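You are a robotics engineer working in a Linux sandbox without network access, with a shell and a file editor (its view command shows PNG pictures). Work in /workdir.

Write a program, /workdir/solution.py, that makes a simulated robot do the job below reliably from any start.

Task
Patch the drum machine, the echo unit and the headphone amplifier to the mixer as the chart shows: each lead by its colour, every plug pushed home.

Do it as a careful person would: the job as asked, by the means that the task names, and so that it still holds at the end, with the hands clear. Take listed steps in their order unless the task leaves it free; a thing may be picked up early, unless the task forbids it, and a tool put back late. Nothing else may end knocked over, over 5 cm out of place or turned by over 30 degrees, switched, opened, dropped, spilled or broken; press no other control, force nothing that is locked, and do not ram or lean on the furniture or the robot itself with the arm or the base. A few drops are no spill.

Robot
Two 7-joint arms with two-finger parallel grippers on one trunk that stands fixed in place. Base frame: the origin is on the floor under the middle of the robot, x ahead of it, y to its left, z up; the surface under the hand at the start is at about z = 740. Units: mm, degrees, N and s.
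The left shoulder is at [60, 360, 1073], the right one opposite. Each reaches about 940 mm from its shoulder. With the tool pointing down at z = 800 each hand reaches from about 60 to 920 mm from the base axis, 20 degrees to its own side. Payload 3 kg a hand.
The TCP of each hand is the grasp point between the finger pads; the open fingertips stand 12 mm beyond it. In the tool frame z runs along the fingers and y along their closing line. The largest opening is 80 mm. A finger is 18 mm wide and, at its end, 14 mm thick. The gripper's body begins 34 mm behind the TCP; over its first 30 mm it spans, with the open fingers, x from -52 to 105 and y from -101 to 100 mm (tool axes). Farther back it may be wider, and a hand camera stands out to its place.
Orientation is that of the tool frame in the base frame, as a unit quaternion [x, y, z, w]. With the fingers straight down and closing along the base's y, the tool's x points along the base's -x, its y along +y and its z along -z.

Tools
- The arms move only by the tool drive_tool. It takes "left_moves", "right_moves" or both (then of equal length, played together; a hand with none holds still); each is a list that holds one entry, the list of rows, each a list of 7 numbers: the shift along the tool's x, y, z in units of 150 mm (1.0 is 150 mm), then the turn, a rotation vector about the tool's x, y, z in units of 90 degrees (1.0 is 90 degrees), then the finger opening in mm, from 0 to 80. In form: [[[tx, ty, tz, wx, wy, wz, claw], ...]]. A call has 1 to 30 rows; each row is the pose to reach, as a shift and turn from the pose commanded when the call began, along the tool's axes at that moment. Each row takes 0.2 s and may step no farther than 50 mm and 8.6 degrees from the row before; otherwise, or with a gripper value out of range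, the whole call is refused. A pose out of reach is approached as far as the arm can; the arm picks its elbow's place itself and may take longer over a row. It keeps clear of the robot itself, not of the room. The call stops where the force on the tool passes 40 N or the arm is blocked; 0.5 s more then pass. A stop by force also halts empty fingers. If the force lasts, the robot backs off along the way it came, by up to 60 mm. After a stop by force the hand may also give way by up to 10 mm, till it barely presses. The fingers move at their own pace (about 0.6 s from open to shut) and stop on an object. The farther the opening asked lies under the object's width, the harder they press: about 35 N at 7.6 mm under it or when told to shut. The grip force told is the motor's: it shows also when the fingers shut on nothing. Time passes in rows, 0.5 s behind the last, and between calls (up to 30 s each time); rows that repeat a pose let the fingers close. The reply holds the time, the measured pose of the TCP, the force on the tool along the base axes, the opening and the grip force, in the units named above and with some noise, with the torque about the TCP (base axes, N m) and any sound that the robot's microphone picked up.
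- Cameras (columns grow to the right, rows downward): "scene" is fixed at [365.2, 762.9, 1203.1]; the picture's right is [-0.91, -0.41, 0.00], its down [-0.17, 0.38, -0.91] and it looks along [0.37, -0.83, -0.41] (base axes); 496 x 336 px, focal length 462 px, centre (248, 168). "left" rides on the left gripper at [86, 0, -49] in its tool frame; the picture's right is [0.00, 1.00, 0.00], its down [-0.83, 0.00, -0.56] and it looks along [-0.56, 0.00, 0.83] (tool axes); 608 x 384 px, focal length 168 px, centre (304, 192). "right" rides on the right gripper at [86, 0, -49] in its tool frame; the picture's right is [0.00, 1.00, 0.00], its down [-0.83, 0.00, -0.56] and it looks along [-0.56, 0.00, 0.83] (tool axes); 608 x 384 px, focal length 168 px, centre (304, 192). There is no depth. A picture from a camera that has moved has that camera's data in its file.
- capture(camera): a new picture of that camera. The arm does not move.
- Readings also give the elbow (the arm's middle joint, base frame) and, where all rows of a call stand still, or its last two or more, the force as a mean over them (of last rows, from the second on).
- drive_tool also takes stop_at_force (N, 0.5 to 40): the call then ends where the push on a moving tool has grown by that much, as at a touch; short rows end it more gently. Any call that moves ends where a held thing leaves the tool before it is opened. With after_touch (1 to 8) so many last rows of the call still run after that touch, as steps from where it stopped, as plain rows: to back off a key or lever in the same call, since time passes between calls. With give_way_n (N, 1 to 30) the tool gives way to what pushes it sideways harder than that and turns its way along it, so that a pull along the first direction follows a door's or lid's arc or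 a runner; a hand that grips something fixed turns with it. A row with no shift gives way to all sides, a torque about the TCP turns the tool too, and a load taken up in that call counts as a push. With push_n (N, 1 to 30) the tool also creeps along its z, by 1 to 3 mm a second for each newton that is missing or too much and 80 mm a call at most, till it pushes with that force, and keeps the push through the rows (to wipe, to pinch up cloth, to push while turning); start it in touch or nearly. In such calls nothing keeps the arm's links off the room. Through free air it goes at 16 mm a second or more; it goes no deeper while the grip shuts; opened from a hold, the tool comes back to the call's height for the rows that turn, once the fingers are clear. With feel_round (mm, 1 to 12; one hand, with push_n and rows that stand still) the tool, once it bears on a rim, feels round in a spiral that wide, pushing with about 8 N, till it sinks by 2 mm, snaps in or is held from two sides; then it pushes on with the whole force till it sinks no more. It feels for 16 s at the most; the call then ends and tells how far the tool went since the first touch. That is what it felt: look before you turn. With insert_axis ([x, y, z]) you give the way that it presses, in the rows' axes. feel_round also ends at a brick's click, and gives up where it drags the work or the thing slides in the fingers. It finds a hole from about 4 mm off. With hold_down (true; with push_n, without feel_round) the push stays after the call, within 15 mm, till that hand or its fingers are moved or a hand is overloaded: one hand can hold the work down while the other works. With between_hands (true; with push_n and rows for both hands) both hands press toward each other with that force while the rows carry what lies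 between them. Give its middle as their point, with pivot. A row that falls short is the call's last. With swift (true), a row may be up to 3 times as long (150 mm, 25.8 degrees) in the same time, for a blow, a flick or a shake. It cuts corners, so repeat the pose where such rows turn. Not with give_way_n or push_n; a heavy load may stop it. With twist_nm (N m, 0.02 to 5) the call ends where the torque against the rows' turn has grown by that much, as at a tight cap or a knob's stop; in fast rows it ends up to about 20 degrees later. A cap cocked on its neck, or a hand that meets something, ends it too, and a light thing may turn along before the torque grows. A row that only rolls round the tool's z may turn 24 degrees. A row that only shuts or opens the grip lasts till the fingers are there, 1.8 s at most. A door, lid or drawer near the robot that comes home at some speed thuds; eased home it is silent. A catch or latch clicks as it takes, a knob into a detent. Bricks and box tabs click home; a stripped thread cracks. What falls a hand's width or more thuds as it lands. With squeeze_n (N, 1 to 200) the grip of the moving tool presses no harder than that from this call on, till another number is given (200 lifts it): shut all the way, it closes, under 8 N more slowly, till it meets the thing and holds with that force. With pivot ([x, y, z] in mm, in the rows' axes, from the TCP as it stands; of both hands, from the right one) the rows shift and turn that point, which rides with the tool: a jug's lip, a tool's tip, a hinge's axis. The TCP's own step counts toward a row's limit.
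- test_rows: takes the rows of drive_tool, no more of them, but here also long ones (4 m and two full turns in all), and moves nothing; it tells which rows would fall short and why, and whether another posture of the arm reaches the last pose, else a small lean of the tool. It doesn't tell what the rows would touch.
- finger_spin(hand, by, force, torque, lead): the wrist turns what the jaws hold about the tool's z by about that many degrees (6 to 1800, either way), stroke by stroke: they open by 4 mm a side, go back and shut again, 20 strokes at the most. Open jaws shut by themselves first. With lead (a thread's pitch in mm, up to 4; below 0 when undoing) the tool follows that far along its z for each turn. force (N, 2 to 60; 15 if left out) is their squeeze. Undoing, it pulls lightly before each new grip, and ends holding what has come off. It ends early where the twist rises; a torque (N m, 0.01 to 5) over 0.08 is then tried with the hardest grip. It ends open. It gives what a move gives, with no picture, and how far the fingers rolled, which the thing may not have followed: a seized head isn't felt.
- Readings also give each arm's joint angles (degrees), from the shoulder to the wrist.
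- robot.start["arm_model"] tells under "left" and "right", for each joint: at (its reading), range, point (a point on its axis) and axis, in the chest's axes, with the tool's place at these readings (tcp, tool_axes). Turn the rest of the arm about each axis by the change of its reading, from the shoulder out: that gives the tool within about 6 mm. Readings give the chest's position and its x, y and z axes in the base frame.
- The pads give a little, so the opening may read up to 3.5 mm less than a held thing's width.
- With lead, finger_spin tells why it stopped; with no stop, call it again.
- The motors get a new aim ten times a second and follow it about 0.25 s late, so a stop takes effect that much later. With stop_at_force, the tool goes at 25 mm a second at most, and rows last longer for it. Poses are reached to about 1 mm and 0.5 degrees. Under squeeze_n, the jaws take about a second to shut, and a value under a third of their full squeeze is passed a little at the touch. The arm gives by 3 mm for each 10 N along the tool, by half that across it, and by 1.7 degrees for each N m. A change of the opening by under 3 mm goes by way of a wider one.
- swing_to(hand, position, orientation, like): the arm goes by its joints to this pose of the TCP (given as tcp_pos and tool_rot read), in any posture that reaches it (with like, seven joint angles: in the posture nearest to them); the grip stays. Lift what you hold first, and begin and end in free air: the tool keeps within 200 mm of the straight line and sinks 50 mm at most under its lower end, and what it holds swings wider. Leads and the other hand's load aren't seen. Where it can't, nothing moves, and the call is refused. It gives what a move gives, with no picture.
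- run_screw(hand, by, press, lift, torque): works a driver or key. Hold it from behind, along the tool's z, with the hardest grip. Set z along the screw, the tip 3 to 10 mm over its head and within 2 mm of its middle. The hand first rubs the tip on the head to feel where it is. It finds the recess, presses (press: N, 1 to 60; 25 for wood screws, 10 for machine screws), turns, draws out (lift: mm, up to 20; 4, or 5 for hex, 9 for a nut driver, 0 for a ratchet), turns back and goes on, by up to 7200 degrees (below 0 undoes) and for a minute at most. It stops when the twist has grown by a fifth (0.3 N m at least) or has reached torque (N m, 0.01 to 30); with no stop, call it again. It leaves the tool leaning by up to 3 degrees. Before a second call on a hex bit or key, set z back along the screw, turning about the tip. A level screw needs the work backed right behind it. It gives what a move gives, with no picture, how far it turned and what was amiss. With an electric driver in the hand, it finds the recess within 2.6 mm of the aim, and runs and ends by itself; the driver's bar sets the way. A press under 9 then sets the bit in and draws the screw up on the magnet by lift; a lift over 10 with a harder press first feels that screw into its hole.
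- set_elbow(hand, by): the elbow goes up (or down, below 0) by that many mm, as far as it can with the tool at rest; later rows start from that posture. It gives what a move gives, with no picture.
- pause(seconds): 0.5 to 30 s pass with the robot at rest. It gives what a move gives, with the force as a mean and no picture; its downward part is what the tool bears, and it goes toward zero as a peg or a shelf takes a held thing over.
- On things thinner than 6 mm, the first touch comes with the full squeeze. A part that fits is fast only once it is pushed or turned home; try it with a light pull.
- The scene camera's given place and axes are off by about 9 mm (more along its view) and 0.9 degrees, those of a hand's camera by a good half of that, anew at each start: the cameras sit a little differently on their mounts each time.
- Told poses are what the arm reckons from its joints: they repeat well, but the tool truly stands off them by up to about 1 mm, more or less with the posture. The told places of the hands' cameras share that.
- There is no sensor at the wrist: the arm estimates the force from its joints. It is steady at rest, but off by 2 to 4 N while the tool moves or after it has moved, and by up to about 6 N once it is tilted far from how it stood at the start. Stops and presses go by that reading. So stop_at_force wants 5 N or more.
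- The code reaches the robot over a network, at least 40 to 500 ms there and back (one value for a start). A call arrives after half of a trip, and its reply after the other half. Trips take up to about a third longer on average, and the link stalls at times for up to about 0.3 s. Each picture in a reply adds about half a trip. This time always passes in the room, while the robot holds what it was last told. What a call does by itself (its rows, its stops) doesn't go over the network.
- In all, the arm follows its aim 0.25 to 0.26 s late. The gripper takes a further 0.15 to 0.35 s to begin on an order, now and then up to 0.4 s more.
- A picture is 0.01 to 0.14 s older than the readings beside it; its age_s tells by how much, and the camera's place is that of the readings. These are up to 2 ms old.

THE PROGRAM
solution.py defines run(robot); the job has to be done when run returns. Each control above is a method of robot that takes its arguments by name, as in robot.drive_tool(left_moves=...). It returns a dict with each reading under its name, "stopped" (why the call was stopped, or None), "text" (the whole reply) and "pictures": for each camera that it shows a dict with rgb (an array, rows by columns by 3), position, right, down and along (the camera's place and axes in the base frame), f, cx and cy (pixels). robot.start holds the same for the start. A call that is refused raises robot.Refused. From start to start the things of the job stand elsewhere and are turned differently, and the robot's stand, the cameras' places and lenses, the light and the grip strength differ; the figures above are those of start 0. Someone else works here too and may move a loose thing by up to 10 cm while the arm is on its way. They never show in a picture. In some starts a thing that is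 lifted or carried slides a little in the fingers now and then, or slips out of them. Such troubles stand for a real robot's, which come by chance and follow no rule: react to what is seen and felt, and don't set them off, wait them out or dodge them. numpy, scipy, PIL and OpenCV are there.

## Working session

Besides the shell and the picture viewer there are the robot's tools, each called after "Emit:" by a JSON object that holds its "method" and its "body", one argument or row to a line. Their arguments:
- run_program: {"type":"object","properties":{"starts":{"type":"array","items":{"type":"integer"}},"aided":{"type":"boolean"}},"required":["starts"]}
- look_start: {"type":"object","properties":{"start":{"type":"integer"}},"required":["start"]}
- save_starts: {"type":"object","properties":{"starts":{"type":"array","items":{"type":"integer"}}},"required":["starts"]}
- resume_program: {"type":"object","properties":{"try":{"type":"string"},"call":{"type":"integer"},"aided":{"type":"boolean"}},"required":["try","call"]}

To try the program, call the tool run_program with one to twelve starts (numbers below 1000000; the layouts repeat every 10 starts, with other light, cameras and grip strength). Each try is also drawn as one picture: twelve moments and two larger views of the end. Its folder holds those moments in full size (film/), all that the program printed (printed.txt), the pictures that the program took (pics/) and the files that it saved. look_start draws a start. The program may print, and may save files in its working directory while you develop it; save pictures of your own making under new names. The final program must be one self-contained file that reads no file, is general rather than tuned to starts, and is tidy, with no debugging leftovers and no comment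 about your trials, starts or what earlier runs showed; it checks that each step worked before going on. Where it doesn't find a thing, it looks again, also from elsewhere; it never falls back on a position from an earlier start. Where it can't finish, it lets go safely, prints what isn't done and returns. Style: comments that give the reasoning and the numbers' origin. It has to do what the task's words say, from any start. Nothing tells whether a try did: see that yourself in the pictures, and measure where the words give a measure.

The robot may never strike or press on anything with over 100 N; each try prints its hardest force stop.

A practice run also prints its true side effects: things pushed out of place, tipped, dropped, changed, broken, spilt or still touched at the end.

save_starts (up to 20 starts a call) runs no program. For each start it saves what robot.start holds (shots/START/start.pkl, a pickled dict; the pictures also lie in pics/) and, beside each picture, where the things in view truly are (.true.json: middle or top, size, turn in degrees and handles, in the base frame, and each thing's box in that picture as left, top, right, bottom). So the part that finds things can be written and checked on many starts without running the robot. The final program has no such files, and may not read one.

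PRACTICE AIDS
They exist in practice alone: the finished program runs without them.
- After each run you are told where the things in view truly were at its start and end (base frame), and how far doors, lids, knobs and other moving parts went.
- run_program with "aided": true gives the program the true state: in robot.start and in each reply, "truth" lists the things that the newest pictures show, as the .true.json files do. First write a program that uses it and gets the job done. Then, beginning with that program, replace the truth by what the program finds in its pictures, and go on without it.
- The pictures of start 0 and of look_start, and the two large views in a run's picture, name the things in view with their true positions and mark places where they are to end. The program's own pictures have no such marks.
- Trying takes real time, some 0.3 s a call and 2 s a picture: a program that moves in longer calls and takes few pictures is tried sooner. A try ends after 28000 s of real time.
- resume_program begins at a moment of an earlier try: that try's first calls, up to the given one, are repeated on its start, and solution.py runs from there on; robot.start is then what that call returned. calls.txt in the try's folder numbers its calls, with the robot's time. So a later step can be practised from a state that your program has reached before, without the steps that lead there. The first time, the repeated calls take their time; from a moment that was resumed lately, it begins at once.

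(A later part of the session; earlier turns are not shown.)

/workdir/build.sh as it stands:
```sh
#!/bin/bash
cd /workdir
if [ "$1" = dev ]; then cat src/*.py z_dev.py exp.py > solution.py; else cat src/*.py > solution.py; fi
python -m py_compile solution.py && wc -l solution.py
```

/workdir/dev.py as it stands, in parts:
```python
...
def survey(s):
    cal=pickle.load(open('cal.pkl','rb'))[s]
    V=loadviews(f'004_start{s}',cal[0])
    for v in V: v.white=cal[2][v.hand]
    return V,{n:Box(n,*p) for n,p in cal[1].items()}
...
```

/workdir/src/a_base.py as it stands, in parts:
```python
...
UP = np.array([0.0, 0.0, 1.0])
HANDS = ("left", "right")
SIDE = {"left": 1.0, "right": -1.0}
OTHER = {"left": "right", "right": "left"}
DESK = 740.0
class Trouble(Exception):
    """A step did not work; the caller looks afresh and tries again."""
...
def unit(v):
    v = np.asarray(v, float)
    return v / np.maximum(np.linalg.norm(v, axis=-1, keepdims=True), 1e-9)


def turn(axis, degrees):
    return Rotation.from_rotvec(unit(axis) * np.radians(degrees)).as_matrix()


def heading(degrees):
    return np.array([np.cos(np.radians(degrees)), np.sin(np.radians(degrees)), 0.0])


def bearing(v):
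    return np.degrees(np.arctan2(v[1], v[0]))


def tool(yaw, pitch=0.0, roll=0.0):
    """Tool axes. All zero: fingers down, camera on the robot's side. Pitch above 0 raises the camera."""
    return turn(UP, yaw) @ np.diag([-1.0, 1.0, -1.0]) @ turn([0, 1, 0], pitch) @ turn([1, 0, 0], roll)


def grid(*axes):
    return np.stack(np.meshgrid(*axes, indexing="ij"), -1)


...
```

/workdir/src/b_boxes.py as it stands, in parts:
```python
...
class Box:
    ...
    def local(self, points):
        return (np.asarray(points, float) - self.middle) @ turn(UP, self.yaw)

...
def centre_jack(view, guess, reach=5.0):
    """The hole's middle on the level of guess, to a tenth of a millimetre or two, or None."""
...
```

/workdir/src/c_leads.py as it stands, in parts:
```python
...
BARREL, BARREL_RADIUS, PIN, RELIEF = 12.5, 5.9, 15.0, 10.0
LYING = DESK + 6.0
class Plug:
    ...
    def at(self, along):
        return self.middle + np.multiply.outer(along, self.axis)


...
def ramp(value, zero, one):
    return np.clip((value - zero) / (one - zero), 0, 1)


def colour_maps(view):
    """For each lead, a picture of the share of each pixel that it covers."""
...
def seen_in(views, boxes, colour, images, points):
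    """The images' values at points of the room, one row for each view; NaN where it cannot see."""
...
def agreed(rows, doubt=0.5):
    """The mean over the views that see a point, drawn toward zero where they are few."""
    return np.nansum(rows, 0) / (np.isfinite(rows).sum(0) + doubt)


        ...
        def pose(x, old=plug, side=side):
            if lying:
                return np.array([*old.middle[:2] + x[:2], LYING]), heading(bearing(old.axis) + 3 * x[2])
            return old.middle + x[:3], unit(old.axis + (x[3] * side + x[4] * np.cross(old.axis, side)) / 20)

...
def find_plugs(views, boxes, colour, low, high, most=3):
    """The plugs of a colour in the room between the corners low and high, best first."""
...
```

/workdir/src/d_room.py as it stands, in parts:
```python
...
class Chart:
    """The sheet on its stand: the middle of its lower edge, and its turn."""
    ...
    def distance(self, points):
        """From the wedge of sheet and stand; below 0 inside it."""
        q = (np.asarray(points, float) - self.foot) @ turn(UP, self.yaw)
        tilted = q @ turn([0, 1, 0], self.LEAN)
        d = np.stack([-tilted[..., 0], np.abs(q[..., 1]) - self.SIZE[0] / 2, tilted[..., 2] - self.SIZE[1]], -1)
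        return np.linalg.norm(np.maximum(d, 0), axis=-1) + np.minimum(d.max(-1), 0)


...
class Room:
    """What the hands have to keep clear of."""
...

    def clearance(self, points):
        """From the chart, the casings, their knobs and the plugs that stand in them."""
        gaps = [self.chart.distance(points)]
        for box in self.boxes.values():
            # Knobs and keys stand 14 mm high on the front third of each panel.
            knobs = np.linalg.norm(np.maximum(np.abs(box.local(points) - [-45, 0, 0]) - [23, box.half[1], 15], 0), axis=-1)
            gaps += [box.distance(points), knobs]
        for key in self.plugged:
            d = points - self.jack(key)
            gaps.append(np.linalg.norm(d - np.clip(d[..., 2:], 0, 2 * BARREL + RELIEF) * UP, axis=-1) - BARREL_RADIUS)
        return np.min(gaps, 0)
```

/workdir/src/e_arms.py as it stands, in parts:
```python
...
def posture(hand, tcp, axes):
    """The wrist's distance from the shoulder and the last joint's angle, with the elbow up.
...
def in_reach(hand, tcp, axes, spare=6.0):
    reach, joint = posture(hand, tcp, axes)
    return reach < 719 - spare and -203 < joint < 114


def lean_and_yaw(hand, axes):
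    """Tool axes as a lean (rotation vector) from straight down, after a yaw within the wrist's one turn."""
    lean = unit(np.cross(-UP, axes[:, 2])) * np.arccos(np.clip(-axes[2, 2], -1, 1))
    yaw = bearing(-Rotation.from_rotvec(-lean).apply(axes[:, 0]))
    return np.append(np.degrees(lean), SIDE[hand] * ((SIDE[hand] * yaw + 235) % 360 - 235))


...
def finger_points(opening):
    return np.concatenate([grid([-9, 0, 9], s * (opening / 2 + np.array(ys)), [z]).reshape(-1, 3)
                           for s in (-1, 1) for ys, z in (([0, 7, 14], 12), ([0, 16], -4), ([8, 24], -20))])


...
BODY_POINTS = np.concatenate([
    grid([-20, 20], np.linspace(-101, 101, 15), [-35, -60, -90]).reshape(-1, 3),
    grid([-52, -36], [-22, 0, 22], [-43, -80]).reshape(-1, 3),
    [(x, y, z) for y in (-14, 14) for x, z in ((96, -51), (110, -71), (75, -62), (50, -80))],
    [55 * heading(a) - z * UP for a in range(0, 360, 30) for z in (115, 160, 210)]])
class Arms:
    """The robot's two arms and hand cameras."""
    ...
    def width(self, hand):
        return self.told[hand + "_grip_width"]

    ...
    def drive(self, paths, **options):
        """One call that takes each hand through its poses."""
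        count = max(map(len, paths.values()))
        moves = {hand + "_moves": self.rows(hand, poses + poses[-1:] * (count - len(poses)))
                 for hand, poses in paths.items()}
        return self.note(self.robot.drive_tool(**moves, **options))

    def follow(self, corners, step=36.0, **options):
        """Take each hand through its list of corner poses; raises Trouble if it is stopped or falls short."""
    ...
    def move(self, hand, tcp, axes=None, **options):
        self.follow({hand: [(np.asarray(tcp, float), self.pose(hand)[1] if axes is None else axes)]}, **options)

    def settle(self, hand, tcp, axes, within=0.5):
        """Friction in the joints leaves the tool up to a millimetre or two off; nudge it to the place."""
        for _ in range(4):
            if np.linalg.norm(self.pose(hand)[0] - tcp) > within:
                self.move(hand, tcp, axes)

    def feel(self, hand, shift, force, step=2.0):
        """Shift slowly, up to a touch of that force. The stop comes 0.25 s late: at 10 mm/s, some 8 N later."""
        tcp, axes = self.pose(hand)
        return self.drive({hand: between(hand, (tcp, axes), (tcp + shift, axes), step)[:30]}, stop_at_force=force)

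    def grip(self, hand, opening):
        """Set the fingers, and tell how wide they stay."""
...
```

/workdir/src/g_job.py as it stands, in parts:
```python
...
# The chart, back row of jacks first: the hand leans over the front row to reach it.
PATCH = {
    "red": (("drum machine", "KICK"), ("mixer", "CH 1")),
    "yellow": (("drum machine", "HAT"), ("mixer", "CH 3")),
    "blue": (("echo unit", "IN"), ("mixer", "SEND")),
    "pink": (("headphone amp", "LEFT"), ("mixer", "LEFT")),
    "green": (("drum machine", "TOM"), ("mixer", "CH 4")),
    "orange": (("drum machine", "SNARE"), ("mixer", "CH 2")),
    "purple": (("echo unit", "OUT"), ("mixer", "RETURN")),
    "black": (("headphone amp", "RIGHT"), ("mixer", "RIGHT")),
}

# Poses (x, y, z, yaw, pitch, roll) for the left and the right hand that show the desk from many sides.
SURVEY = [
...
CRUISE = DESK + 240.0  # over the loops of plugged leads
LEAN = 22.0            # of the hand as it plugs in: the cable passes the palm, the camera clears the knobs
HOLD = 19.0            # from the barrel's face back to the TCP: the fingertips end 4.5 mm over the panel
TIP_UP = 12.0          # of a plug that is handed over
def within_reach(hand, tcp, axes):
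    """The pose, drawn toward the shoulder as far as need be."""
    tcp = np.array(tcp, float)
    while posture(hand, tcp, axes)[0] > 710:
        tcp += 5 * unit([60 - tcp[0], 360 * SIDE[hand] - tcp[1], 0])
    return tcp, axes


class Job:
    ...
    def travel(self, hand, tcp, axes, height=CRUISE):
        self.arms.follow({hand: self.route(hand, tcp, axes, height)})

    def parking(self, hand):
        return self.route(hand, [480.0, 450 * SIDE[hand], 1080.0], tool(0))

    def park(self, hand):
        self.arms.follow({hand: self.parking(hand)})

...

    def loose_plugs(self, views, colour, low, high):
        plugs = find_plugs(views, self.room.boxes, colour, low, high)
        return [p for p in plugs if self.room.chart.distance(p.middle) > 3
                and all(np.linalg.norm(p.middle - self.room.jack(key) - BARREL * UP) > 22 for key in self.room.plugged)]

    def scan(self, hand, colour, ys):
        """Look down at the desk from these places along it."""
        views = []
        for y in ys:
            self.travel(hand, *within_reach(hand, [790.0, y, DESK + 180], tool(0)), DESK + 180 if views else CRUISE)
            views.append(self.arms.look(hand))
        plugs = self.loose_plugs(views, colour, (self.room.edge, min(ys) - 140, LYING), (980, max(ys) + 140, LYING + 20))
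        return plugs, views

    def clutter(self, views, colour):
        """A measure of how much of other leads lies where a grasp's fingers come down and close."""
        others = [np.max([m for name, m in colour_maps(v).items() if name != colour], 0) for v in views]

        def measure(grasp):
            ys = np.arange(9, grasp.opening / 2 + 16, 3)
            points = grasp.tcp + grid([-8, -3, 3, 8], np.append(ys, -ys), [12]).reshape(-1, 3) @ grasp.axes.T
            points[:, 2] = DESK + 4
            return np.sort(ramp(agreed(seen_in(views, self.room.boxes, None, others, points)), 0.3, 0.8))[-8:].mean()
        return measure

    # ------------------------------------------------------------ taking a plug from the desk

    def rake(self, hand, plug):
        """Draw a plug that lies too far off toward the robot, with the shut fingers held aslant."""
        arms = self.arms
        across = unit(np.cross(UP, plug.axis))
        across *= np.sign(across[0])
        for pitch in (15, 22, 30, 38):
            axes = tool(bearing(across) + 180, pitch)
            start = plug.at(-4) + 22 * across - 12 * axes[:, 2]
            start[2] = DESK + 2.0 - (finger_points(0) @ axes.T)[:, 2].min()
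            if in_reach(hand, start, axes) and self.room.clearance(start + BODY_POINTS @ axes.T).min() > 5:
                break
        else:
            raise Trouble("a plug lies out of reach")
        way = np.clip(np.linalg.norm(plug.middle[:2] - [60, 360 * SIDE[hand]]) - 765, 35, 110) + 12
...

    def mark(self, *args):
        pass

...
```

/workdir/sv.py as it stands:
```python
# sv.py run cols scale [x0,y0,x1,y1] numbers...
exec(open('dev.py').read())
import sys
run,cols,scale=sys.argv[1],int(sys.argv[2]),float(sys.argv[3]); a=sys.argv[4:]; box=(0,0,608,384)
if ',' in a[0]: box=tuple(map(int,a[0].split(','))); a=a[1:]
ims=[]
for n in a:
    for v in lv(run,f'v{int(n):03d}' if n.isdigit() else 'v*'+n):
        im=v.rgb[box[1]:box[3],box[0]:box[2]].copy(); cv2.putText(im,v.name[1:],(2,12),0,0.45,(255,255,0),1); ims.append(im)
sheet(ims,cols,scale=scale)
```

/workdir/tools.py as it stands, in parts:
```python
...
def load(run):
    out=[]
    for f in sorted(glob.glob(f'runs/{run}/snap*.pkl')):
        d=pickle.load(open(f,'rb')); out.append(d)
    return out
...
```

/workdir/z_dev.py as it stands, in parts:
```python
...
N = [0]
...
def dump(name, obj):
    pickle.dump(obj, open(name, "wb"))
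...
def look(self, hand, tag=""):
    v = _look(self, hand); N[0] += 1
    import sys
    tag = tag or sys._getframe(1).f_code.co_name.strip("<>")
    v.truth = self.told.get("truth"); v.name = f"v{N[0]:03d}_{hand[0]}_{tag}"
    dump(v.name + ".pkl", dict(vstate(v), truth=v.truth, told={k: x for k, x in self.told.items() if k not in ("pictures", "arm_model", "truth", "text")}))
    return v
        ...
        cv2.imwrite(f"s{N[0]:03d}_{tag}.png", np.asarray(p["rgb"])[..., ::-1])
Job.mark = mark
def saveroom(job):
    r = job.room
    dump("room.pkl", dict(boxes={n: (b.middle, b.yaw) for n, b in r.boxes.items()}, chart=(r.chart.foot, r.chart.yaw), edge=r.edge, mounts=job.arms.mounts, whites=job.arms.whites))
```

View /workdir/v/a.png

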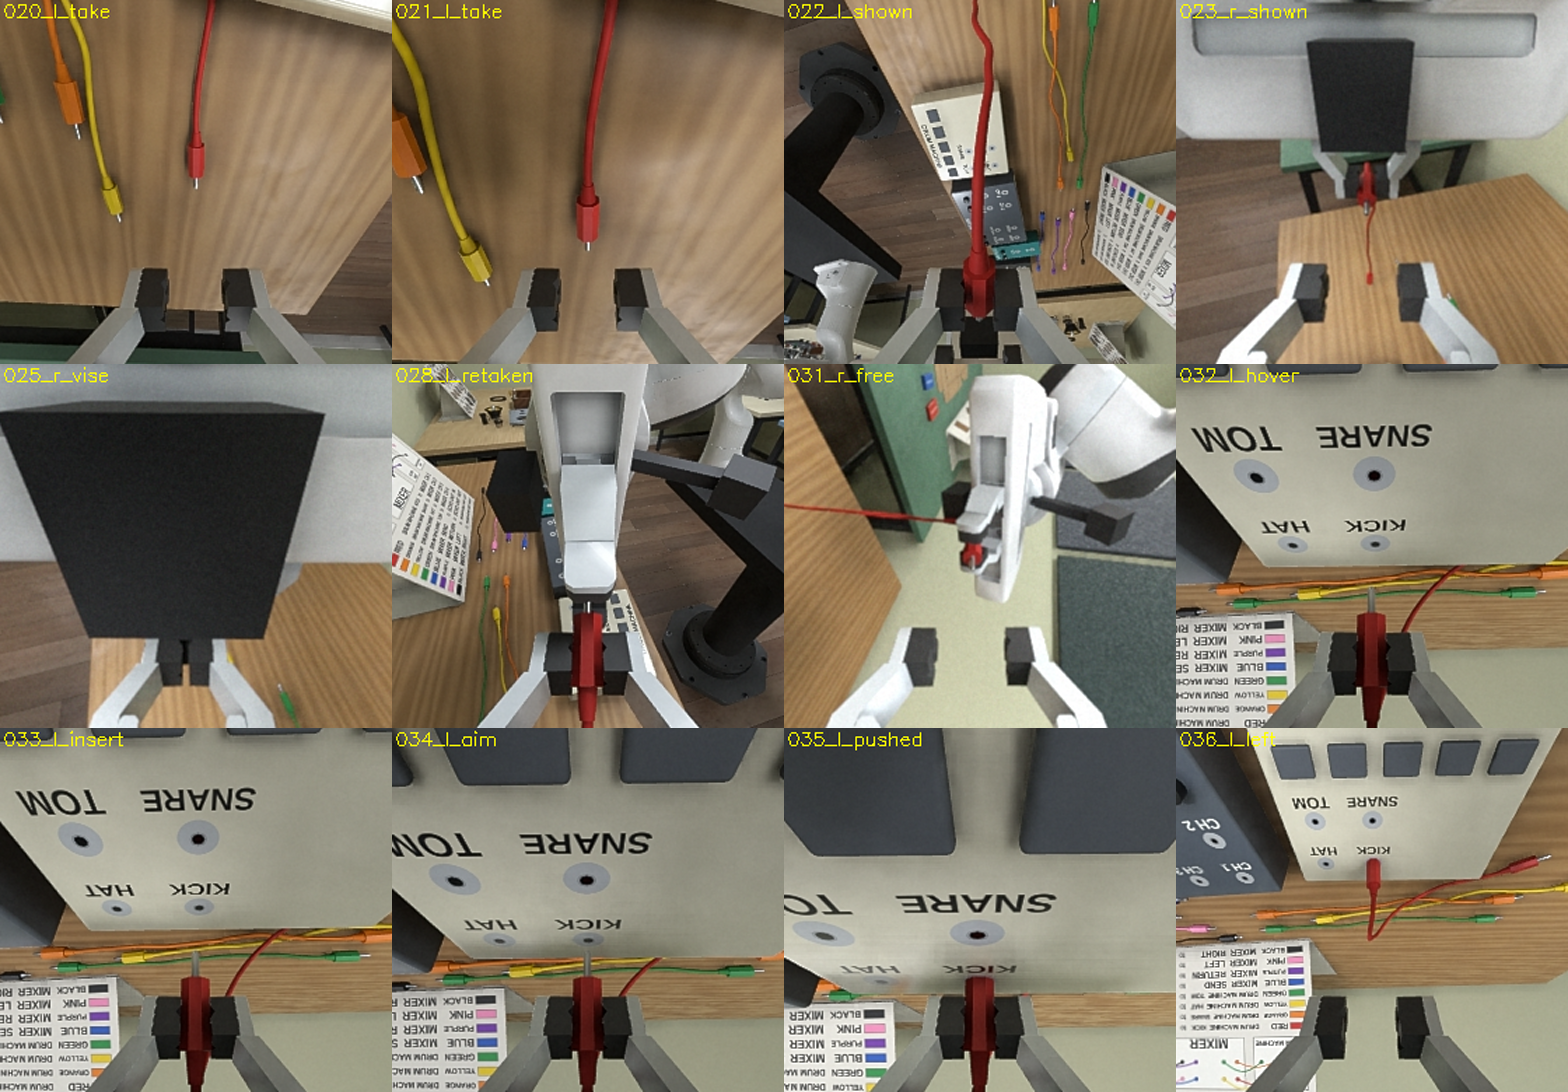

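```bash
cd /workdir
cat > src/f_grasp.py <<'E'


# ---------------------------------------------------------------- choosing a grasp

class Grasp:
    """A pose of the hand about a plug. held is the plug in the tool's axes once the fingers have shut."""

    def __init__(self, plug, yaw, pitch, roll):
        self.plug, self.axes = plug, tool(bearing(plug.axis) + yaw, pitch, roll)
        self.opening = 22.0 + 30 * abs(np.sin(np.radians(yaw)))
        # The pads go as deep over the barrel as the desk allows, with 1.5 mm to spare.
        self.tcp = plug.middle - 3.0 * self.axes[:, 2]
        self.tcp[2] = max(self.tcp[2], DESK + 1.5 - (finger_points(self.opening) @ self.axes[2]).min())
        across = self.axes[:, 1] * [1, 1, 0]
        self.tcp += across * (self.axes[:, 1] @ (plug.middle - self.tcp)) / (across @ across)
        # The plug turns into line with the closing fingers; they stay 2 mm behind the barrel's face.
        line = np.cross(self.axes[:, 1], unit(np.cross(plug.axis, across)))
        axis = unit(line @ self.axes) * np.sign(line @ plug.axis)
        tips = np.array([[-9.0, 0, 12], [9, 0, 12]])
        ahead = ((tips - (plug.middle - self.tcp) @ self.axes) @ axis).max()
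        self.tcp -= self.axes @ axis * max(ahead - BARREL + 2, 0)
        self.held = Plug((plug.middle - self.tcp) @ self.axes * [1, 0, 1], axis)
        # How far the pads reach past the barrel's axis.
        self.bite = ((tips - self.held.middle) @ [-axis[2], 0, axis[0]] * np.sign(axis[0])).max()

    def fingers(self):
        return self.tcp + finger_points(self.opening) @ self.axes.T

    def body(self):
        return self.tcp + BODY_POINTS @ self.axes.T


def choose_grasp(room, hand, plug, clutter):
    """The least awkward grasp that is in reach and clear of the room, with its cost; or None."""
    tilt = np.degrees(np.arcsin(-plug.axis[2]))
    options = []
    for turned, twist, lean, roll in itertools.product(
            (0, 180), (0, 8, -8, 16, -16, 24, -24), range(-40, 41, 10), (0, 4, -4, 8, -8)):
        # The hand leans back over the cable by at most 45 degrees, or the cable meets the palm. With the
        # camera over the pin it has to lean, to leave room for the second hand.
        back, least = tilt + lean, 12 if turned else -5
        if least <= back <= 45:
            cost = (twist / 12) ** 2 + ((back - least - 8) / 22) ** 2 + (lean / 40) ** 2 + (roll / 5) ** 2 + turned / 150
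            options.append((cost, turned + twist, lean if turned else -lean, roll))
    best = None
    for cost, yaw, pitch, roll in sorted(options):
        if best and cost > best[0]:
            break
        grasp = Grasp(plug, yaw, pitch, roll)
        if grasp.bite < 2.5 or not in_reach(hand, grasp.tcp, grasp.axes):
            continue
        body = grasp.body()
        gap = min(room.clearance(body).min(), room.clearance(grasp.fingers()).min() + 2, body[:, 2].min() - DESK)
        if gap > 4:
            cost += max(12 - gap, 0) / 4 + 6 * clutter(grasp.tcp, grasp.axes, grasp.opening)
            if not best or cost < best[0]:
                best = (cost, grasp)
    return best


def clutter_measure(views, boxes, colour):
    """A measure, 0 to 1, of how much of other leads lies where the fingers come down and close."""
    others = [np.max([m for name, m in colour_maps(v).items() if name != colour], 0) for v in views]
    corner, step = np.array([500.0, -800.0, DESK + 4]), 2.0
    points = corner + step * grid(np.arange(250), np.arange(800), [0])[:, :, 0]
    leads = ramp(agreed(seen_in(views, boxes, None, others, points)), 0.3, 0.8)

    def measure(tcp, axes, opening, width=9.0):
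        ys = np.arange(9, opening / 2 + 16, 3)
        spots = tcp + grid(np.linspace(-width, width, 5), np.append(ys, -ys), [12]).reshape(-1, 3) @ axes.T
        found = np.sort(ndimage.map_coordinates(leads, ((spots - corner) / step)[:, :2].T, order=1))
        return found[-len(found) // 6:].mean()
    return measure


def choose_landing(room, hand, jack, clutter, directions):
    """A place within a lead's length of the jack where a plug is easily taken up again."""
    options = []
    for direction in directions:
        # A plugged lead's free end comes to lie some 205 mm from the jack, give or take 25.
        plug = Plug([*(jack + 205 * heading(direction))[:2], LYING], heading(direction))
        plans = [choose_grasp(room, hand, Plug(plug.at(along), plug.axis), lambda *_: 0) for along in (0, -30)]
        if plans[0] and plug.middle[0] > room.edge + 70:
            cost = plans[0][0] + (plans[1][0] if plans[1] else 6) / 2
            cost += 5 * clutter(plug.middle, tool(direction), 60, 25)
            options.append((cost + max(45 - room.clearance(plug.middle), 0) / 15, direction))
    return jack + 205 * heading(min(options)[1] if options else directions[0])
E
python - <<'E'
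import re
s=open('/workdir/src/g_job.py').read()
a=s.index('PATCH = {'); b=s.index('# Poses (x, y')
s=s[:a]+'''PATCH = {
    "yellow": (("drum machine", "HAT"), ("mixer", "CH 3")),
    "red": (("drum machine", "KICK"), ("mixer", "CH 1")),
    "green": (("drum machine", "TOM"), ("mixer", "CH 4")),
    "orange": (("drum machine", "SNARE"), ("mixer", "CH 2")),
    "blue": (("echo unit", "IN"), ("mixer", "SEND")),
    "purple": (("echo unit", "OUT"), ("mixer", "RETURN")),
    "pink": (("headphone amp", "LEFT"), ("mixer", "LEFT")),
    "black": (("headphone amp", "RIGHT"), ("mixer", "RIGHT")),
}

'''+s[b:]
a=s.index('    def loose_plugs')
s=s[:a]+'''    def loose_plugs(self, views, colour, low, high):
        plugs = find_plugs(views, self.room.boxes, colour, low, high)
        return [p for p in plugs if self.room.chart.distance(p.middle) > 3
                and all(np.linalg.norm(p.middle - self.room.jack(key) - BARREL * UP) > 22 for key in self.room.plugged)]

    def scan(self, hand, places):
        """Look down at the desk from these poses of the TCP."""
        views = []
        self.arms.opening[hand] = 80.0
        for place in places:
            self.travel(hand, *within_reach(hand, place, tool(0)), place[2] if views else CRUISE)
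            views.append(self.arms.look(hand))
        return views

    def search(self, hand, colour, jack, tethered, wide):
        """The loose plugs of a colour and the views that show them: first where the lead is likely to lie."""
        side, low, top = SIDE[hand], DESK + 180, LYING + 20
        ys = jack[1] + side * np.array([240, 130] if tethered else [270, 160, 30, -110])
        views = self.scan(hand, [(790, y, low) for y in ys])
        plugs = self.loose_plugs(views, colour, (self.room.edge, min(ys) - 130, LYING), (980, max(ys) + 130, top))
        if wide or not plugs:
            ys = jack[1] + side * np.array([-200, -70, 60, 190, 320])
            views += self.scan(hand, [(660, y, CRUISE) for y in ys] + [(780, y, CRUISE) for y in ys[::-2]])
            reach = 300 if tethered else 420
            plugs = self.loose_plugs(views, colour, (self.room.edge - 20, jack[1] - reach, LYING),
                                     (980, jack[1] + reach, DESK + 100))
        if not plugs:
            raise Trouble(f"no loose {colour} plug in sight")
        return plugs, views

    # ------------------------------------------------------------ a lead under a box

    def trapping_box(self, views, colour, plugs):
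        """The box that stands on this lead, and how far from its back the cable goes in; or None."""
        depths = np.arange(0.0, 90)
        for box, side in itertools.product(self.room.boxes.values(), (-1, 1)):
            beyond = [side * box.local(p.middle)[1] > box.half[1] + 10 for p in plugs[:2]]
            if sum(beyond) != 1:
                continue
            wall = np.array([[box.place(box.half[0] - d, side * (box.half[1] + out)) for d in depths] for out in (4, 6)])
            wall[..., 2] = DESK + 2
            shown = agreed(seen_in(views, self.room.boxes, colour, [colour_maps(v)[colour] for v in views], wall)).mean(0)
            # Short of the foot's middle, 12 mm in, a cable slides out by itself.
            if shown.max() > 0.3 and shown.argmax() > 8:
                return box, depths[shown.argmax()]
        return None

    def step_off(self, hand, box, depth):
        """Lift the box's back by a plug that is home in it, set it down clear of the cable, and slide it back."""
        arms = self.arms
        handles = [key for key in self.room.plugged if key[0] == box.name]
        if not handles:
            raise Trouble(f"the {box.name} stands on a lead and has no plug to lift it by")
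        key = max(handles, key=lambda key: box.panel["jacks"][key[1]][0])
        axes, ahead = tool(box.yaw, -LEAN), heading(box.yaw)
        tcp = self.room.jack(key) + HOLD * UP
        arms.opening[hand] = 26.0
        self.travel(hand, tcp + 40 * UP - 45 * ahead, axes)
        arms.follow({hand: [(tcp + 8 * UP - 22 * ahead, axes), (tcp, axes)]}, step=8)
        if not 9.3 < arms.grip(hand, 0) < 12.8:
            raise Trouble("the standing plug was missed")
        self.mark("handle", hand)
        # The front feet stay on the desk.
        way = min(depth + 4, box.corners()[:, 0].min() - self.room.edge) * ahead
        try:
            arms.follow({hand: [(tcp + 17 * UP, axes)]}, step=5)
            self.mark("lifted", hand)
            arms.follow({hand: [(tcp + 17 * UP - way, axes)]}, step=5)
            self.mark("shifted", hand)
            arms.follow({hand: [(tcp - way, axes), (tcp - 0.25 * way, axes)]}, step=5)
            arms.feel(hand, -10 * UP, 15)
            self.mark("back", hand)
        finally:
            box.middle[:2] += (arms.pose(hand)[0] - tcp)[:2]
            self.let_go(hand)

    # ------------------------------------------------------------ taking a plug from the desk

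    def plan_rake(self, hand, plug):
        """The shortest sideways push after which the plug can be gripped: (start, axes, shift), or None."""
        across = unit(np.cross(UP, plug.axis))
        for way in (35, -35, 60, -60, 85, -85, 115, -115):
            moved = Plug(plug.middle + (abs(way) - 12) * np.sign(way) * across, plug.axis)
            if not choose_grasp(self.room, hand, moved, lambda *_: 0):
                continue
            push = np.sign(way) * across
            # The fingers may slant to reach farther, with the camera on their upper side.
            for yaw, pitch in ((0, 0), (180, 0), (0, 15), (180, 15), (0, 24), (0, 32), (0, 40)):
                axes = tool(bearing(push) + yaw, pitch)
                start = plug.at(-4) - 21 * push - 12 * axes[:, 2]
                start[2] = plug.middle[2] - 4.0 - (finger_points(0) @ axes[2]).min()
                shift = (abs(way) + 6) * push
                outline = np.concatenate([BODY_POINTS, finger_points(0)]) @ axes.T
                if all(in_reach(hand, tcp, axes) and self.room.clearance(tcp + outline).min() > 3
                       for tcp in (start, start + shift)):
                    return start, axes, shift
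        return None

    def rake(self, hand, start, axes, shift):
        arms = self.arms
        arms.opening[hand] = 0.0
        self.travel(hand, start + 22 * UP, axes)
        arms.feel(hand, start - arms.pose(hand)[0], 12)
        arms.move(hand, start + shift, axes, step=8)
        self.mark("raked", hand)
        arms.follow({hand: [(start + shift - 6 * unit(shift), axes), within_reach(hand, start + shift + 60 * UP, axes)]})

    def take(self, hand, colour, grasp, clutter):
        """Look at the plug from close by and grip its barrel; returns the plug in the tool's axes."""
        arms = self.arms
        arms.opening[hand] = grasp.opening
        self.travel(hand, *within_reach(hand, grasp.tcp - 105 * grasp.axes[:, 2], grasp.axes))
        views = [arms.look(hand)]
        arms.move(hand, *within_reach(hand, grasp.tcp - 42 * grasp.axes[:, 2], grasp.axes))
        views.append(arms.look(hand))
        low, high = grasp.plug.middle - [18, 18, 10], grasp.plug.middle + [18, 18, 10]
        plugs = self.loose_plugs(views, colour, np.maximum(low, [0, -np.inf, LYING]), high)
        plan = plugs and choose_grasp(self.room, hand, plugs[0], clutter)
        if not plan:
            raise Trouble(f"the {colour} plug is not as it seemed from afar")
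        grasp = plan[1]
        arms.opening[hand] = grasp.opening
        arms.follow({hand: [within_reach(hand, grasp.tcp - 42 * grasp.axes[:, 2], grasp.axes)]})
        arms.move(hand, grasp.tcp - 14 * grasp.axes[:, 2], step=12)
        arms.feel(hand, grasp.tcp - arms.pose(hand)[0], 12)
        # The pads give a little: the 12 mm barrel reads 11.
        if not 9.3 < arms.grip(hand, 0) < 12.8:
            arms.grip(hand, grasp.opening)
            raise Trouble(f"the fingers did not shut on the {colour} barrel alone")
        self.mark("taken", hand)
        arms.move(hand, arms.pose(hand)[0] + 20 * UP, step=10)
        return grasp.held

    # ------------------------------------------------------------ turning it in the hand

    def regrip(self, hand, held, place):
        """A plug from the desk lies across the fingers. The other hand holds its pin while this one
        comes again from behind. The pin is turned a quarter in between, so that each hand's closing
        centres it in one direction."""
        arms, helper, side = self.arms, OTHER[hand], SIDE[hand]
        yaw = -102 * side
        plug = Plug(place, -tool(yaw, 90 - TIP_UP)[:, 2])
        slant = np.degrees(np.arctan2(held.axis[0], held.axis[2]))
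        # The helper's camera keeps to the side where the first hand's camera is not.
        if slant < 0:
            showing, holding = tool(yaw, -90 - TIP_UP - slant), tool(yaw, 90 - TIP_UP)
        else:
            showing, holding = tool(yaw + 180, 90 + TIP_UP - slant), tool(yaw + 180, TIP_UP - 90)
        turned, taking = tool(yaw, 90 - TIP_UP) @ turn(UP, -90 * side), tool(yaw + 180, 90 + TIP_UP - LEAN)
        shown = place - showing @ held.middle
        here, now = arms.pose(hand)
        # The cable stays behind the boxes until it hangs free.
        behind = self.room.back() + 45
        rise = [(max(here[0], behind), here[1], max(here[2], DESK + 120)), (behind, shown[1], shown[2])]
        arms.follow({hand: [within_reach(hand, p, now) for p in rise] + [(shown, showing)]})
        arms.opening[helper] = 30.0
        arms.follow({helper: [(plug.at(150), holding), (plug.at(80), holding)]})
        if arms.width(hand) < 9.3:
            raise Trouble("the plug slipped out")
        plug.middle = arms.pose(hand)[0] + arms.pose(hand)[1] @ held.middle
        self.mark("shown", hand, helper)
        # If the fingers shut on the barrel's edge, the plug sticks out farther than thought.
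        for gap in (2.5, 6.0, 10.0):
            arms.move(helper, plug.at(BARREL + 12 + gap), holding, step=14)
            arms.settle(helper, plug.at(BARREL + 12 + gap), holding)
            if arms.grip(helper, 0) < 6:
                break
            arms.grip(helper, 30)
        if not 1.2 < arms.width(helper) < 6:
            raise Trouble("the second hand missed the pin")
        arms.grip(hand, 40)
        self.mark("vise", hand, helper)
        vise, clear = arms.pose(helper)[0], plug.at(-95) + 110 * UP
        arms.follow({hand: [within_reach(hand, *pose) for pose in (
            (shown - 45 * showing[:, 2], showing), (clear, showing), (clear, taking))]})
        arms.move(helper, vise, turned)
        tcp = arms.pose(helper)[0] - (12 + max(gap - 2, 2.5) + HOLD) * plug.axis
        arms.move(hand, *within_reach(hand, tcp + 40 * taking[:, 0] - 35 * taking[:, 2], taking))
        self.mark("behind", hand, helper)
        arms.move(hand, tcp, taking, step=10)
        arms.settle(hand, tcp, taking)
        if not 9.3 < arms.grip(hand, 0) < 12.8:
            raise Trouble("the plug was not taken back")
        arms.grip(helper, 30)
        self.mark("retaken", hand, helper)
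        arms.move(helper, vise + 60 * plug.axis, step=20)
        arms.follow({helper: [(vise + 150 * plug.axis, turned)] + self.parking(helper)[-1:]})

    # ------------------------------------------------------------ plugging in

    def carry(self, hand, key, landing):
        """Bring the plug over its jack, pin down. A free end comes down at landing on the way."""
        box, jack, here = self.room.boxes[key[0]], self.room.jack(key), self.arms.pose(hand)[0]
        axes, ahead = tool(box.yaw, -LEAN), heading(box.yaw)
        if landing is None:
            corners = [[*(jack - 30 * ahead)[:2], here[2] - 30]]
        else:
            # The cable hangs some 45 mm behind the fingers, and its end touches down with the hand 240 mm up.
            x, y = (landing - 45 * ahead)[:2]
            corners = [(here[0], y, here[2]), (x, y, here[2]), (x, y, DESK + 240)]
        corners.append(jack + (HOLD + PIN + 47) * UP - 30 * ahead)
        self.arms.follow({hand: [within_reach(hand, p, axes) for p in corners]}, step=24)

    def aim(self, hand, key):
        """Find the hole from right over it; returns it and the tool's axes."""
        arms, box = self.arms, self.room.boxes[key[0]]
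        for yaw in (0, 14, -14):
            axes, jack = tool(box.yaw + yaw, -LEAN), self.room.jack(key)
            arms.move(hand, jack + (HOLD + PIN + 22) * UP, axes, step=16)
            hole = centre_jack(arms.look(hand), jack, 9.0)
            if hole is not None:
                box.middle += hole - jack
                return hole, axes
        raise Trouble(f"{key[1]} of the {key[0]} is not in sight")

    def push_home(self, hand, hole, axes):
        """Lower the pin into the hole and push until it snaps; False if it does not find the hole."""
        arms = self.arms

        def short():
            return arms.pose(hand)[0][2] - hole[2] - HOLD

        def snapped(reply):
            self.mark("push", hand, reply=reply, hole=hole)
            return "snap" in reply["text"]

        arms.settle(hand, hole + (HOLD + PIN + 9) * UP, axes, 0.4)
        home = snapped(arms.feel(hand, -(short() - 7) * UP, 8))
        if short() > 10 and not home:
            down = list(map(float, -UP @ axes))
            home = snapped(arms.drive({hand: [arms.pose(hand)] * 2}, push_n=16, feel_round=6, insert_axis=down))
            if short() > 10 and not home:
                return False
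        # The jack snaps at about 10 N.
        home = snapped(arms.feel(hand, -(max(short(), 0) + 8) * UP, 18)) or home
        if not home:
            # The fingertips may have met the panel first: take the barrel higher up.
            arms.grip(hand, 18)
            arms.move(hand, arms.pose(hand)[0] + 6 * UP, step=4)
            home = arms.grip(hand, 0) > 9.3 and snapped(arms.feel(hand, -16 * UP, 25))
        return home

    def let_go(self, hand):
        arms = self.arms
        tcp, axes = arms.pose(hand)
        arms.grip(hand, 20)
        arms.move(hand, tcp - 30 * axes[:, 2], step=10)
        arms.move(hand, tcp - 130 * axes[:, 2])

    def mark(self, *args, **more):
        pass

    # ------------------------------------------------------------ lead by lead

    def near_hand(self, colour):
        outer, inner = PATCH[colour]
        return "left" if self.room.jack(outer)[1] > self.room.jack(inner)[1] else "right"

    def open_ends(self, colour):
        return [key for key in PATCH[colour] if key not in self.room.plugged]

    def plug_one(self, colour, wide):
        """Put one more plug of this lead in, or clear the way for it."""
        room, hand, ends = self.room, self.near_hand(colour), self.open_ends(colour)
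        side, key, tethered = SIDE[hand], ends[0], len(ends) == 1
        anchor = room.jack(next((k for k in PATCH[colour] if k not in ends), key))
        plugs, views = self.search(hand, colour, anchor, tethered, wide)
        trap = not tethered and self.trapping_box(views, colour, plugs)
        if trap:
            return self.step_off(hand, *trap)
        clutter = clutter_measure(views, room.boxes, colour)
        plans = [choose_grasp(room, hand, plug, clutter) for plug in plugs]
        plans = [(cost + 10 * (1 - grasp.plug.score), grasp) for cost, grasp in filter(None, plans)]
        self.mark("plans", plugs=plugs, plans=plans)
        if not plans:
            stroke = next(filter(None, (self.plan_rake(hand, plug) for plug in plugs)), None)
            if stroke is None:
                raise Trouble(f"the {colour} plug lies where the hand cannot get at it")
            return self.rake(hand, *stroke)
        landing = choose_landing(room, hand, anchor, clutter, side * np.arange(70, 101, 10).tolist().__len__() * 0 + side * np.array([70, 40, 50, 60, 80, 90, 100]))
        self.resting = landing
        held = self.take(hand, colour, min(plans, key=lambda plan: plan[0])[1], clutter)
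        if tethered:
            place = np.array([min(anchor[0] + 20, 710), np.clip(anchor[1] - side * 70, -300, 300), DESK + 290])
        else:
            place = np.array([750.0, 200 * side, DESK + 360])
        for _ in range(2):
            self.regrip(hand, held, place)
            self.carry(hand, key, None if tethered else landing)
            self.mark("hover", hand)
            if self.push_home(hand, *self.aim(hand, key)):
                room.plugged[key] = colour
                self.let_go(hand)
                self.mark("left", hand)
                return None
            self.arms.move(hand, self.arms.pose(hand)[0] + 60 * UP, step=10)
            axis = turn([0, 1, 0], LEAN) @ UP
            held = Plug((HOLD - BARREL) * axis, axis)
        raise Trouble(f"the {colour} plug did not go into {key[1]}")

    def holds(self, hand):
        return self.arms.opening[hand] == 0 and self.arms.width(hand) > 1.2

    def recover(self):
        """Lay down whatever is held, and bring both hands clear."""
        arms = self.arms
        holders = [hand for hand in HANDS if self.holds(hand)]
        keeper = max(holders, key=arms.width) if holders else None
        for hand in sorted(HANDS, key=lambda hand: hand == keeper):
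            try:
                if hand == keeper:
                    x, y = self.resting[:2]
                    self.travel(hand, *within_reach(hand, [x, y, DESK + 70], tool(90 * SIDE[hand])), CRUISE)
                arms.grip(hand, max(arms.width(hand) + 10, 30) if arms.width(hand) < 60 else 80)
                tcp, axes = arms.pose(hand)
                arms.move(hand, *within_reach(hand, tcp - 70 * axes[:, 2], axes), step=14)
                self.park(hand)
            except Trouble as trouble:
                print(f"The {hand} hand was held up on its way clear: {trouble}")
                arms.grip(hand, 40)

    def patch(self, colour):
        wide = False
        for _ in range(8):
            if not self.open_ends(colour):
                break
            try:
                self.plug_one(colour, wide)
                wide = False
            except Trouble as trouble:
                print(f"{colour} lead: {trouble}")
                self.mark("trouble", *HANDS)
                self.recover()
                wide = True
        self.park(self.near_hand(colour))


def run(robot):
    job = Job(robot)
    job.survey()
    for colour in PATCH:
        job.patch(colour)
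'''
s=s.replace("side * np.arange(70, 101, 10).tolist().__len__() * 0 + ","")
open('/workdir/src/g_job.py','w').write(s)
s=open('/workdir/src/d_room.py').read()
s=s.replace('''    def clearance(self''','''    def back(self):
        """The x of the hindmost corner of any box."""
        return max(box.corners()[:, 0].max() for box in self.boxes.values())

    def clearance(self''')
open('/workdir/src/d_room.py','w').write(s)
s=open('/workdir/z_dev.py').read()
a=s.index('def mark('); b=s.index('Job.mark')
s=s[:a]+'''def scene(self, tag):
    p = self.arms.note(self.arms.robot.capture(camera="scene"))["pictures"]["scene"]
    cv2.imwrite(f"s{N[0]:03d}_{tag}.png", np.asarray(p["rgb"])[..., ::-1])
def mark(self, tag, *hands, **more):
    T = f"t={self.arms.told['t']:.0f} c={CALLS[0]}"
    if tag == "plans":
        print("  plugs", *[f"{p.middle} b{bearing(p.axis):.0f} z{p.axis[2]:.2f} s{p.score:.2f};" for p in more["plugs"]], "plans", *[f"{c:.1f} {g.tcp} {lean_and_yaw('left', g.axes).round()};" for c, g in more["plans"]], T)
        return
    if tag == "push":
        r = more["reply"]; h = hands[0]
        print("  push", self.arms.pose(h)[0] - more["hole"] - HOLD * UP, r[h + "_ft_force"], (r["stopped"] or "")[:60], "SNAP" if "snap" in r["text"] else "", T)
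        return
    if tag in MARKS:
        for h in hands:
            v = self.arms.look(h, tag)
            near = [t for t in (v.truth or []) if "jack plug" in t["name"] and np.linalg.norm(np.array(t["centre"]) - v.tcp) < 35]
            print(f"  [{v.name} {T} w={self.arms.width(h):.1f} F={self.arms.told[h + '_ft_force']}]", *[((np.array(t["centre"]) - v.tcp) @ v.tool, t["yaw"], t["tilt"]) for t in near])
    if tag in SCENES:
        scene(self, tag)
CALLS = [0]
_note = Arms.note
def note(self, reply):
    CALLS[0] += 1
    if "heard" in reply["text"]:
        w = reply["text"][reply["text"].index("heard"):].split("\\n")[0]
        if "snap" not in w: print("  !", w, reply["t"])
    return _note(self, reply)
Arms.note = note
_plug_one = Job.plug_one
def plug_one(self, colour, wide):
    print(f"== {colour} {self.open_ends(colour)[0][1]} wide={wide} t={self.arms.told['t']:.0f} c={CALLS[0]} v={N[0]}")
    dump(f"state{CALLS[0]:04d}.pkl", state(self))
    return _plug_one(self, colour, wide)
Job.plug_one = plug_one
def state(job):
    r = job.room
    return dict(boxes={n: (b.middle.tolist(), float(b.yaw)) for n, b in r.boxes.items()}, chart=(r.chart.foot.tolist(), float(r.chart.yaw)), edge=float(r.edge), plugged=dict(r.plugged),
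                mounts={h: m.tolist() for h, m in job.arms.mounts.items()}, whites={h: m.tolist() for h, m in job.arms.whites.items()}, opening={h: float(o) for h, o in job.arms.opening.items()})
def restore(job, d):
    job.room = Room({n: Box(n, *p) for n, p in d["boxes"].items()}, Chart(*d["chart"]), d["edge"]); job.room.plugged = d["plugged"]
    job.arms.mounts = {h: np.array(m) for h, m in d["mounts"].items()}; job.arms.whites = {h: np.array(m, np.float32) for h, m in d["whites"].items()}; job.arms.opening = d["opening"]
for _n in ("step_off", "rake", "carry"):
    def _w(self, *a, _f=getattr(Job, _n), _n=_n):
        print("  " + _n, *[x.name if isinstance(x, Box) else x[:, 2] if getattr(x, "shape", 0) == (3, 3) else x for x in a])
        return _f(self, *a)
    setattr(Job, _n, _w)
'''+s[b:]
open('/workdir/z_dev.py','w').write(s)
E
cat > exp.py <<'E'
MARKS = "trouble left lifted shifted back raked".split(); SCENES = "trouble hover left lifted shifted back raked".split()
def run(robot):
    job = Job(robot); job.survey(); saveroom(job)
    for colour in PATCH:
        job.patch(colour)
    print("OPEN", [k for c in PATCH for k in job.open_ends(c)], job.arms.told["t"])
E
./build.sh dev
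cat > t12.py <<'E'
exec(open('dev.py').read())
D=pickle.load(open('plugs.pkl','rb')); cal=pickle.load(open('cal.pkl','rb'))
for s in range(10):
    R=Room({n:Box(n,*p) for n,p in cal[s][1].items()},Chart(*D[s]['chart']),541); o=[]; t=time.time()
    J=Job.__new__(Job); J.room=R
    for c,(j1,j2) in PATCH.items():
        h=J.near_hand(c); r=[]
        P=[Plug(*p) for p in sorted(D[s][c],key=lambda p:-SIDE[h]*p[0][1])]
        G=[choose_grasp(R,h,p,lambda *g:0) for p in P]
        r=[f'{g[0]:.1f}' if g else '-' for g in G]
        if not any(G): r=[(lambda k:f'R{np.linalg.norm(k[2]):.0f}' if k else '-')(J.plan_rake(h,p)) for p in P]
        L=choose_landing(R,h,R.jack(j1),lambda *g:0,SIDE[h]*np.array([70,40,50,60,80,90,100]))
        o.append(c[:3]+' '+'/'.join(r)+f' L{abs(bearing(L-R.jack(j1))):.0f}'); R.plugged[j1]=R.plugged[j2]=c
    print(s,'|'.join(o),round(time.time()-t))
E
python t12.py
```

```text
1293 solution.py
0 yel -/- L50|red 0.5/- L50|gre 1.9/- L40|ora 0.0/4.8 L40|blu 0.0/3.7 L50|pur 0.0/2.0 L40|pin 0.0/2.6 L100|bla 3.1/- L100 4
1 yel 0.0/2.0 L50|red 0.5/- L50|gre 3.3/- L90|ora 0.0/- L40|blu 0.0/2.0 L80|pur 0.0/1.7 L40|pin 0.7/2.6 L100|bla 3.1/4.0 L100 1
2 yel 0.0/2.7 L50|red 0.0/7.4 L50|gre 3.3/7.7 L80|ora 0.0/- L40|blu 1.9/- L90|pur 0.0/2.2 L40|pin 0.0/0.0 L100|bla 1.9/2.6 L100 2
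3 yel 0.0/3.4 L50|red 0.0/- L50|gre 7.7/7.7 L80|ora 0.0/- L40|blu 0.0/- L60|pur 1.6/- L40|pin 0.5/- L100|bla 1.9/- L100 2
4 yel 0.0/3.1 L50|red 0.0/3.1 L50|gre -/- L80|ora 0.0/5.1 L40|blu 0.0/2.4 L40|pur 1.1/- L40|pin 0.0/2.2 L100|bla 4.4/7.7 L100 4
5 yel 0.0/- L50|red 0.0/- L50|gre R66/- L80|ora 0.0/- L40|blu 0.0/- L90|pur 0.9/4.1 L90|pin 0.0/1.9 L100|bla -/8.6 L90 3
6 yel 0.0/4.2 L50|red 0.0/1.7 L50|gre 3.3/- L80|ora 0.0/- L40|blu 0.0/2.6 L40|pur 0.0/2.5 L40|pin 0.2/- L100|bla 0.0/0.7 L100 3
7 yel 0.7/- L50|red 0.0/- L50|gre 0.0/4.5 L90|ora 0.0/- L40|blu - L60|pur 0.1/2.0 L40|pin 0.0/0.4 L100|bla -/R41 L90 5
8 yel 0.0/1.9 L40|red 0.0/- L40|gre 0.7/- L80|ora 0.0/- L40|blu 0.0/2.6 L60|pur 0.0/1.8 L50|pin 0.0/5.1 L100|bla R41/R66 L90 3
9 yel 0.0/- L50|red 0.0/- L40|gre R41/- L90|ora 0.0/- L40|blu 0.0/6.7 L60|pur 0.0/1.4 L40|pin 0.0/1.9 L100|bla 3.1/0.2 L100 3
```

```bash
cd /workdir; cat > t13.py <<'E'
exec(open('dev.py').read())
D=pickle.load(open('plugs.pkl','rb')); cal=pickle.load(open('cal.pkl','rb'))
for s,c in((0,'yellow'),(4,'green'),(7,'blue')):
  R=Room({n:Box(n,*p) for n,p in cal[s][1].items()},Chart(*D[s]['chart']),541); hand='left' if c!='blue' else 'right'
  print(s,c,D[s]['chart'])
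  for p in D[s][c]:
    plug=Plug(*p); across=unit(np.cross(UP,plug.axis)); push=-across*np.sign(across[0]); print(plug.middle,bearing(plug.axis),[bool(choose_grasp(R,hand,Plug(plug.middle+(w-12)*push,plug.axis),lambda *_:0)) for w in(35,60,85,115)])
    for pitch in (15,24,32,40,48):
        axes=tool(bearing(push),pitch); start=plug.at(-4)-21*push-12*axes[:,2]; start[2]=742-(finger_points(0)@axes[2]).min()
        outline=np.concatenate([BODY_POINTS,finger_points(0)])@axes.T
        print('  ',pitch,np.array(posture(hand,start,axes)),R.clearance(start+outline).min().round(),R.clearance(start+outline+66*push).min().round(),(start+outline)[:len(BODY_POINTS),2].min().round())
E
python t13.py
```

```text
0 yellow (array([918.23, -44.  , 740.  ]), np.float64(-1.0))
[926.33 246.61 746.  ] 74.15741190467968 [False, True, True, True]
   15 [ 765.61 -189.1 ] 15.0 56.0 784.0
   24 [ 743.23 -190.35] 23.0 68.0 775.0
   32 [ 728.4  -192.05] 30.0 67.0 766.0
   40 [ 718.91 -195.55] 36.0 54.0 756.0
   48 [ 715.   -203.24] 41.0 42.0 747.0
[811.28 -62.87 746.  ] -109.86542102035747 [False, False, False, False]
   15 [ 754.21 -169.63] 49.0 -7.0 784.0
   24 [ 731.96 -168.2 ] 37.0 -16.0 775.0
   32 [ 717.25 -165.41] 25.0 -20.0 766.0
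   40 [ 707.85 -159.53] 18.0 -22.0 756.0
   48 [ 703.98 -148.45] 2.0 -23.0 747.0
4 green (array([990.4, -72. , 740. ]), np.float64(9.0))
[871.92  31.75 746.  ] -98.49251724559072 [True, True, False, True]
   15 [ 767.7  -165.16] 43.0 47.0 784.0
   24 [ 745.6  -163.18] 61.0 33.0 775.0
   32 [ 730.84 -160.51] 66.0 20.0 766.0
   40 [ 721.13 -156.39] 59.0 13.0 756.0
   48 [ 716.57 -145.3 ] 36.0 3.0 747.0
[929.2 356.7 746. ] 79.91102537048906 [True, True, True, True]
   15 [ 761.18 -190.77] 117.0 86.0 784.0
   24 [ 738.9  -192.24] 122.0 74.0 775.0
   32 [ 724.13 -194.25] 113.0 66.0 766.0
   40 [ 714.63 -199.69] 95.0 55.0 756.0
   48 [ 710.62 -209.37] 74.0 43.0 747.0
7 blue (array([ 921.38, -232.  ,  740.  ]), np.float64(6.0))
[ 735.71 -251.61  746.  ] 87.049885830188 [False, False, False, False]
   15 [ 580.45 -163.06] -6.0 -30.0 784.0
   24 [ 560.14 -153.97] -16.0 -31.0 775.0
   32 [ 547.62 -130.7 ] -24.0 -33.0 766.0
   40 [540.75 -69.34] -26.0 -34.0 756.0
   48 [539.43 -31.42] -26.0 -43.0 747.0
```

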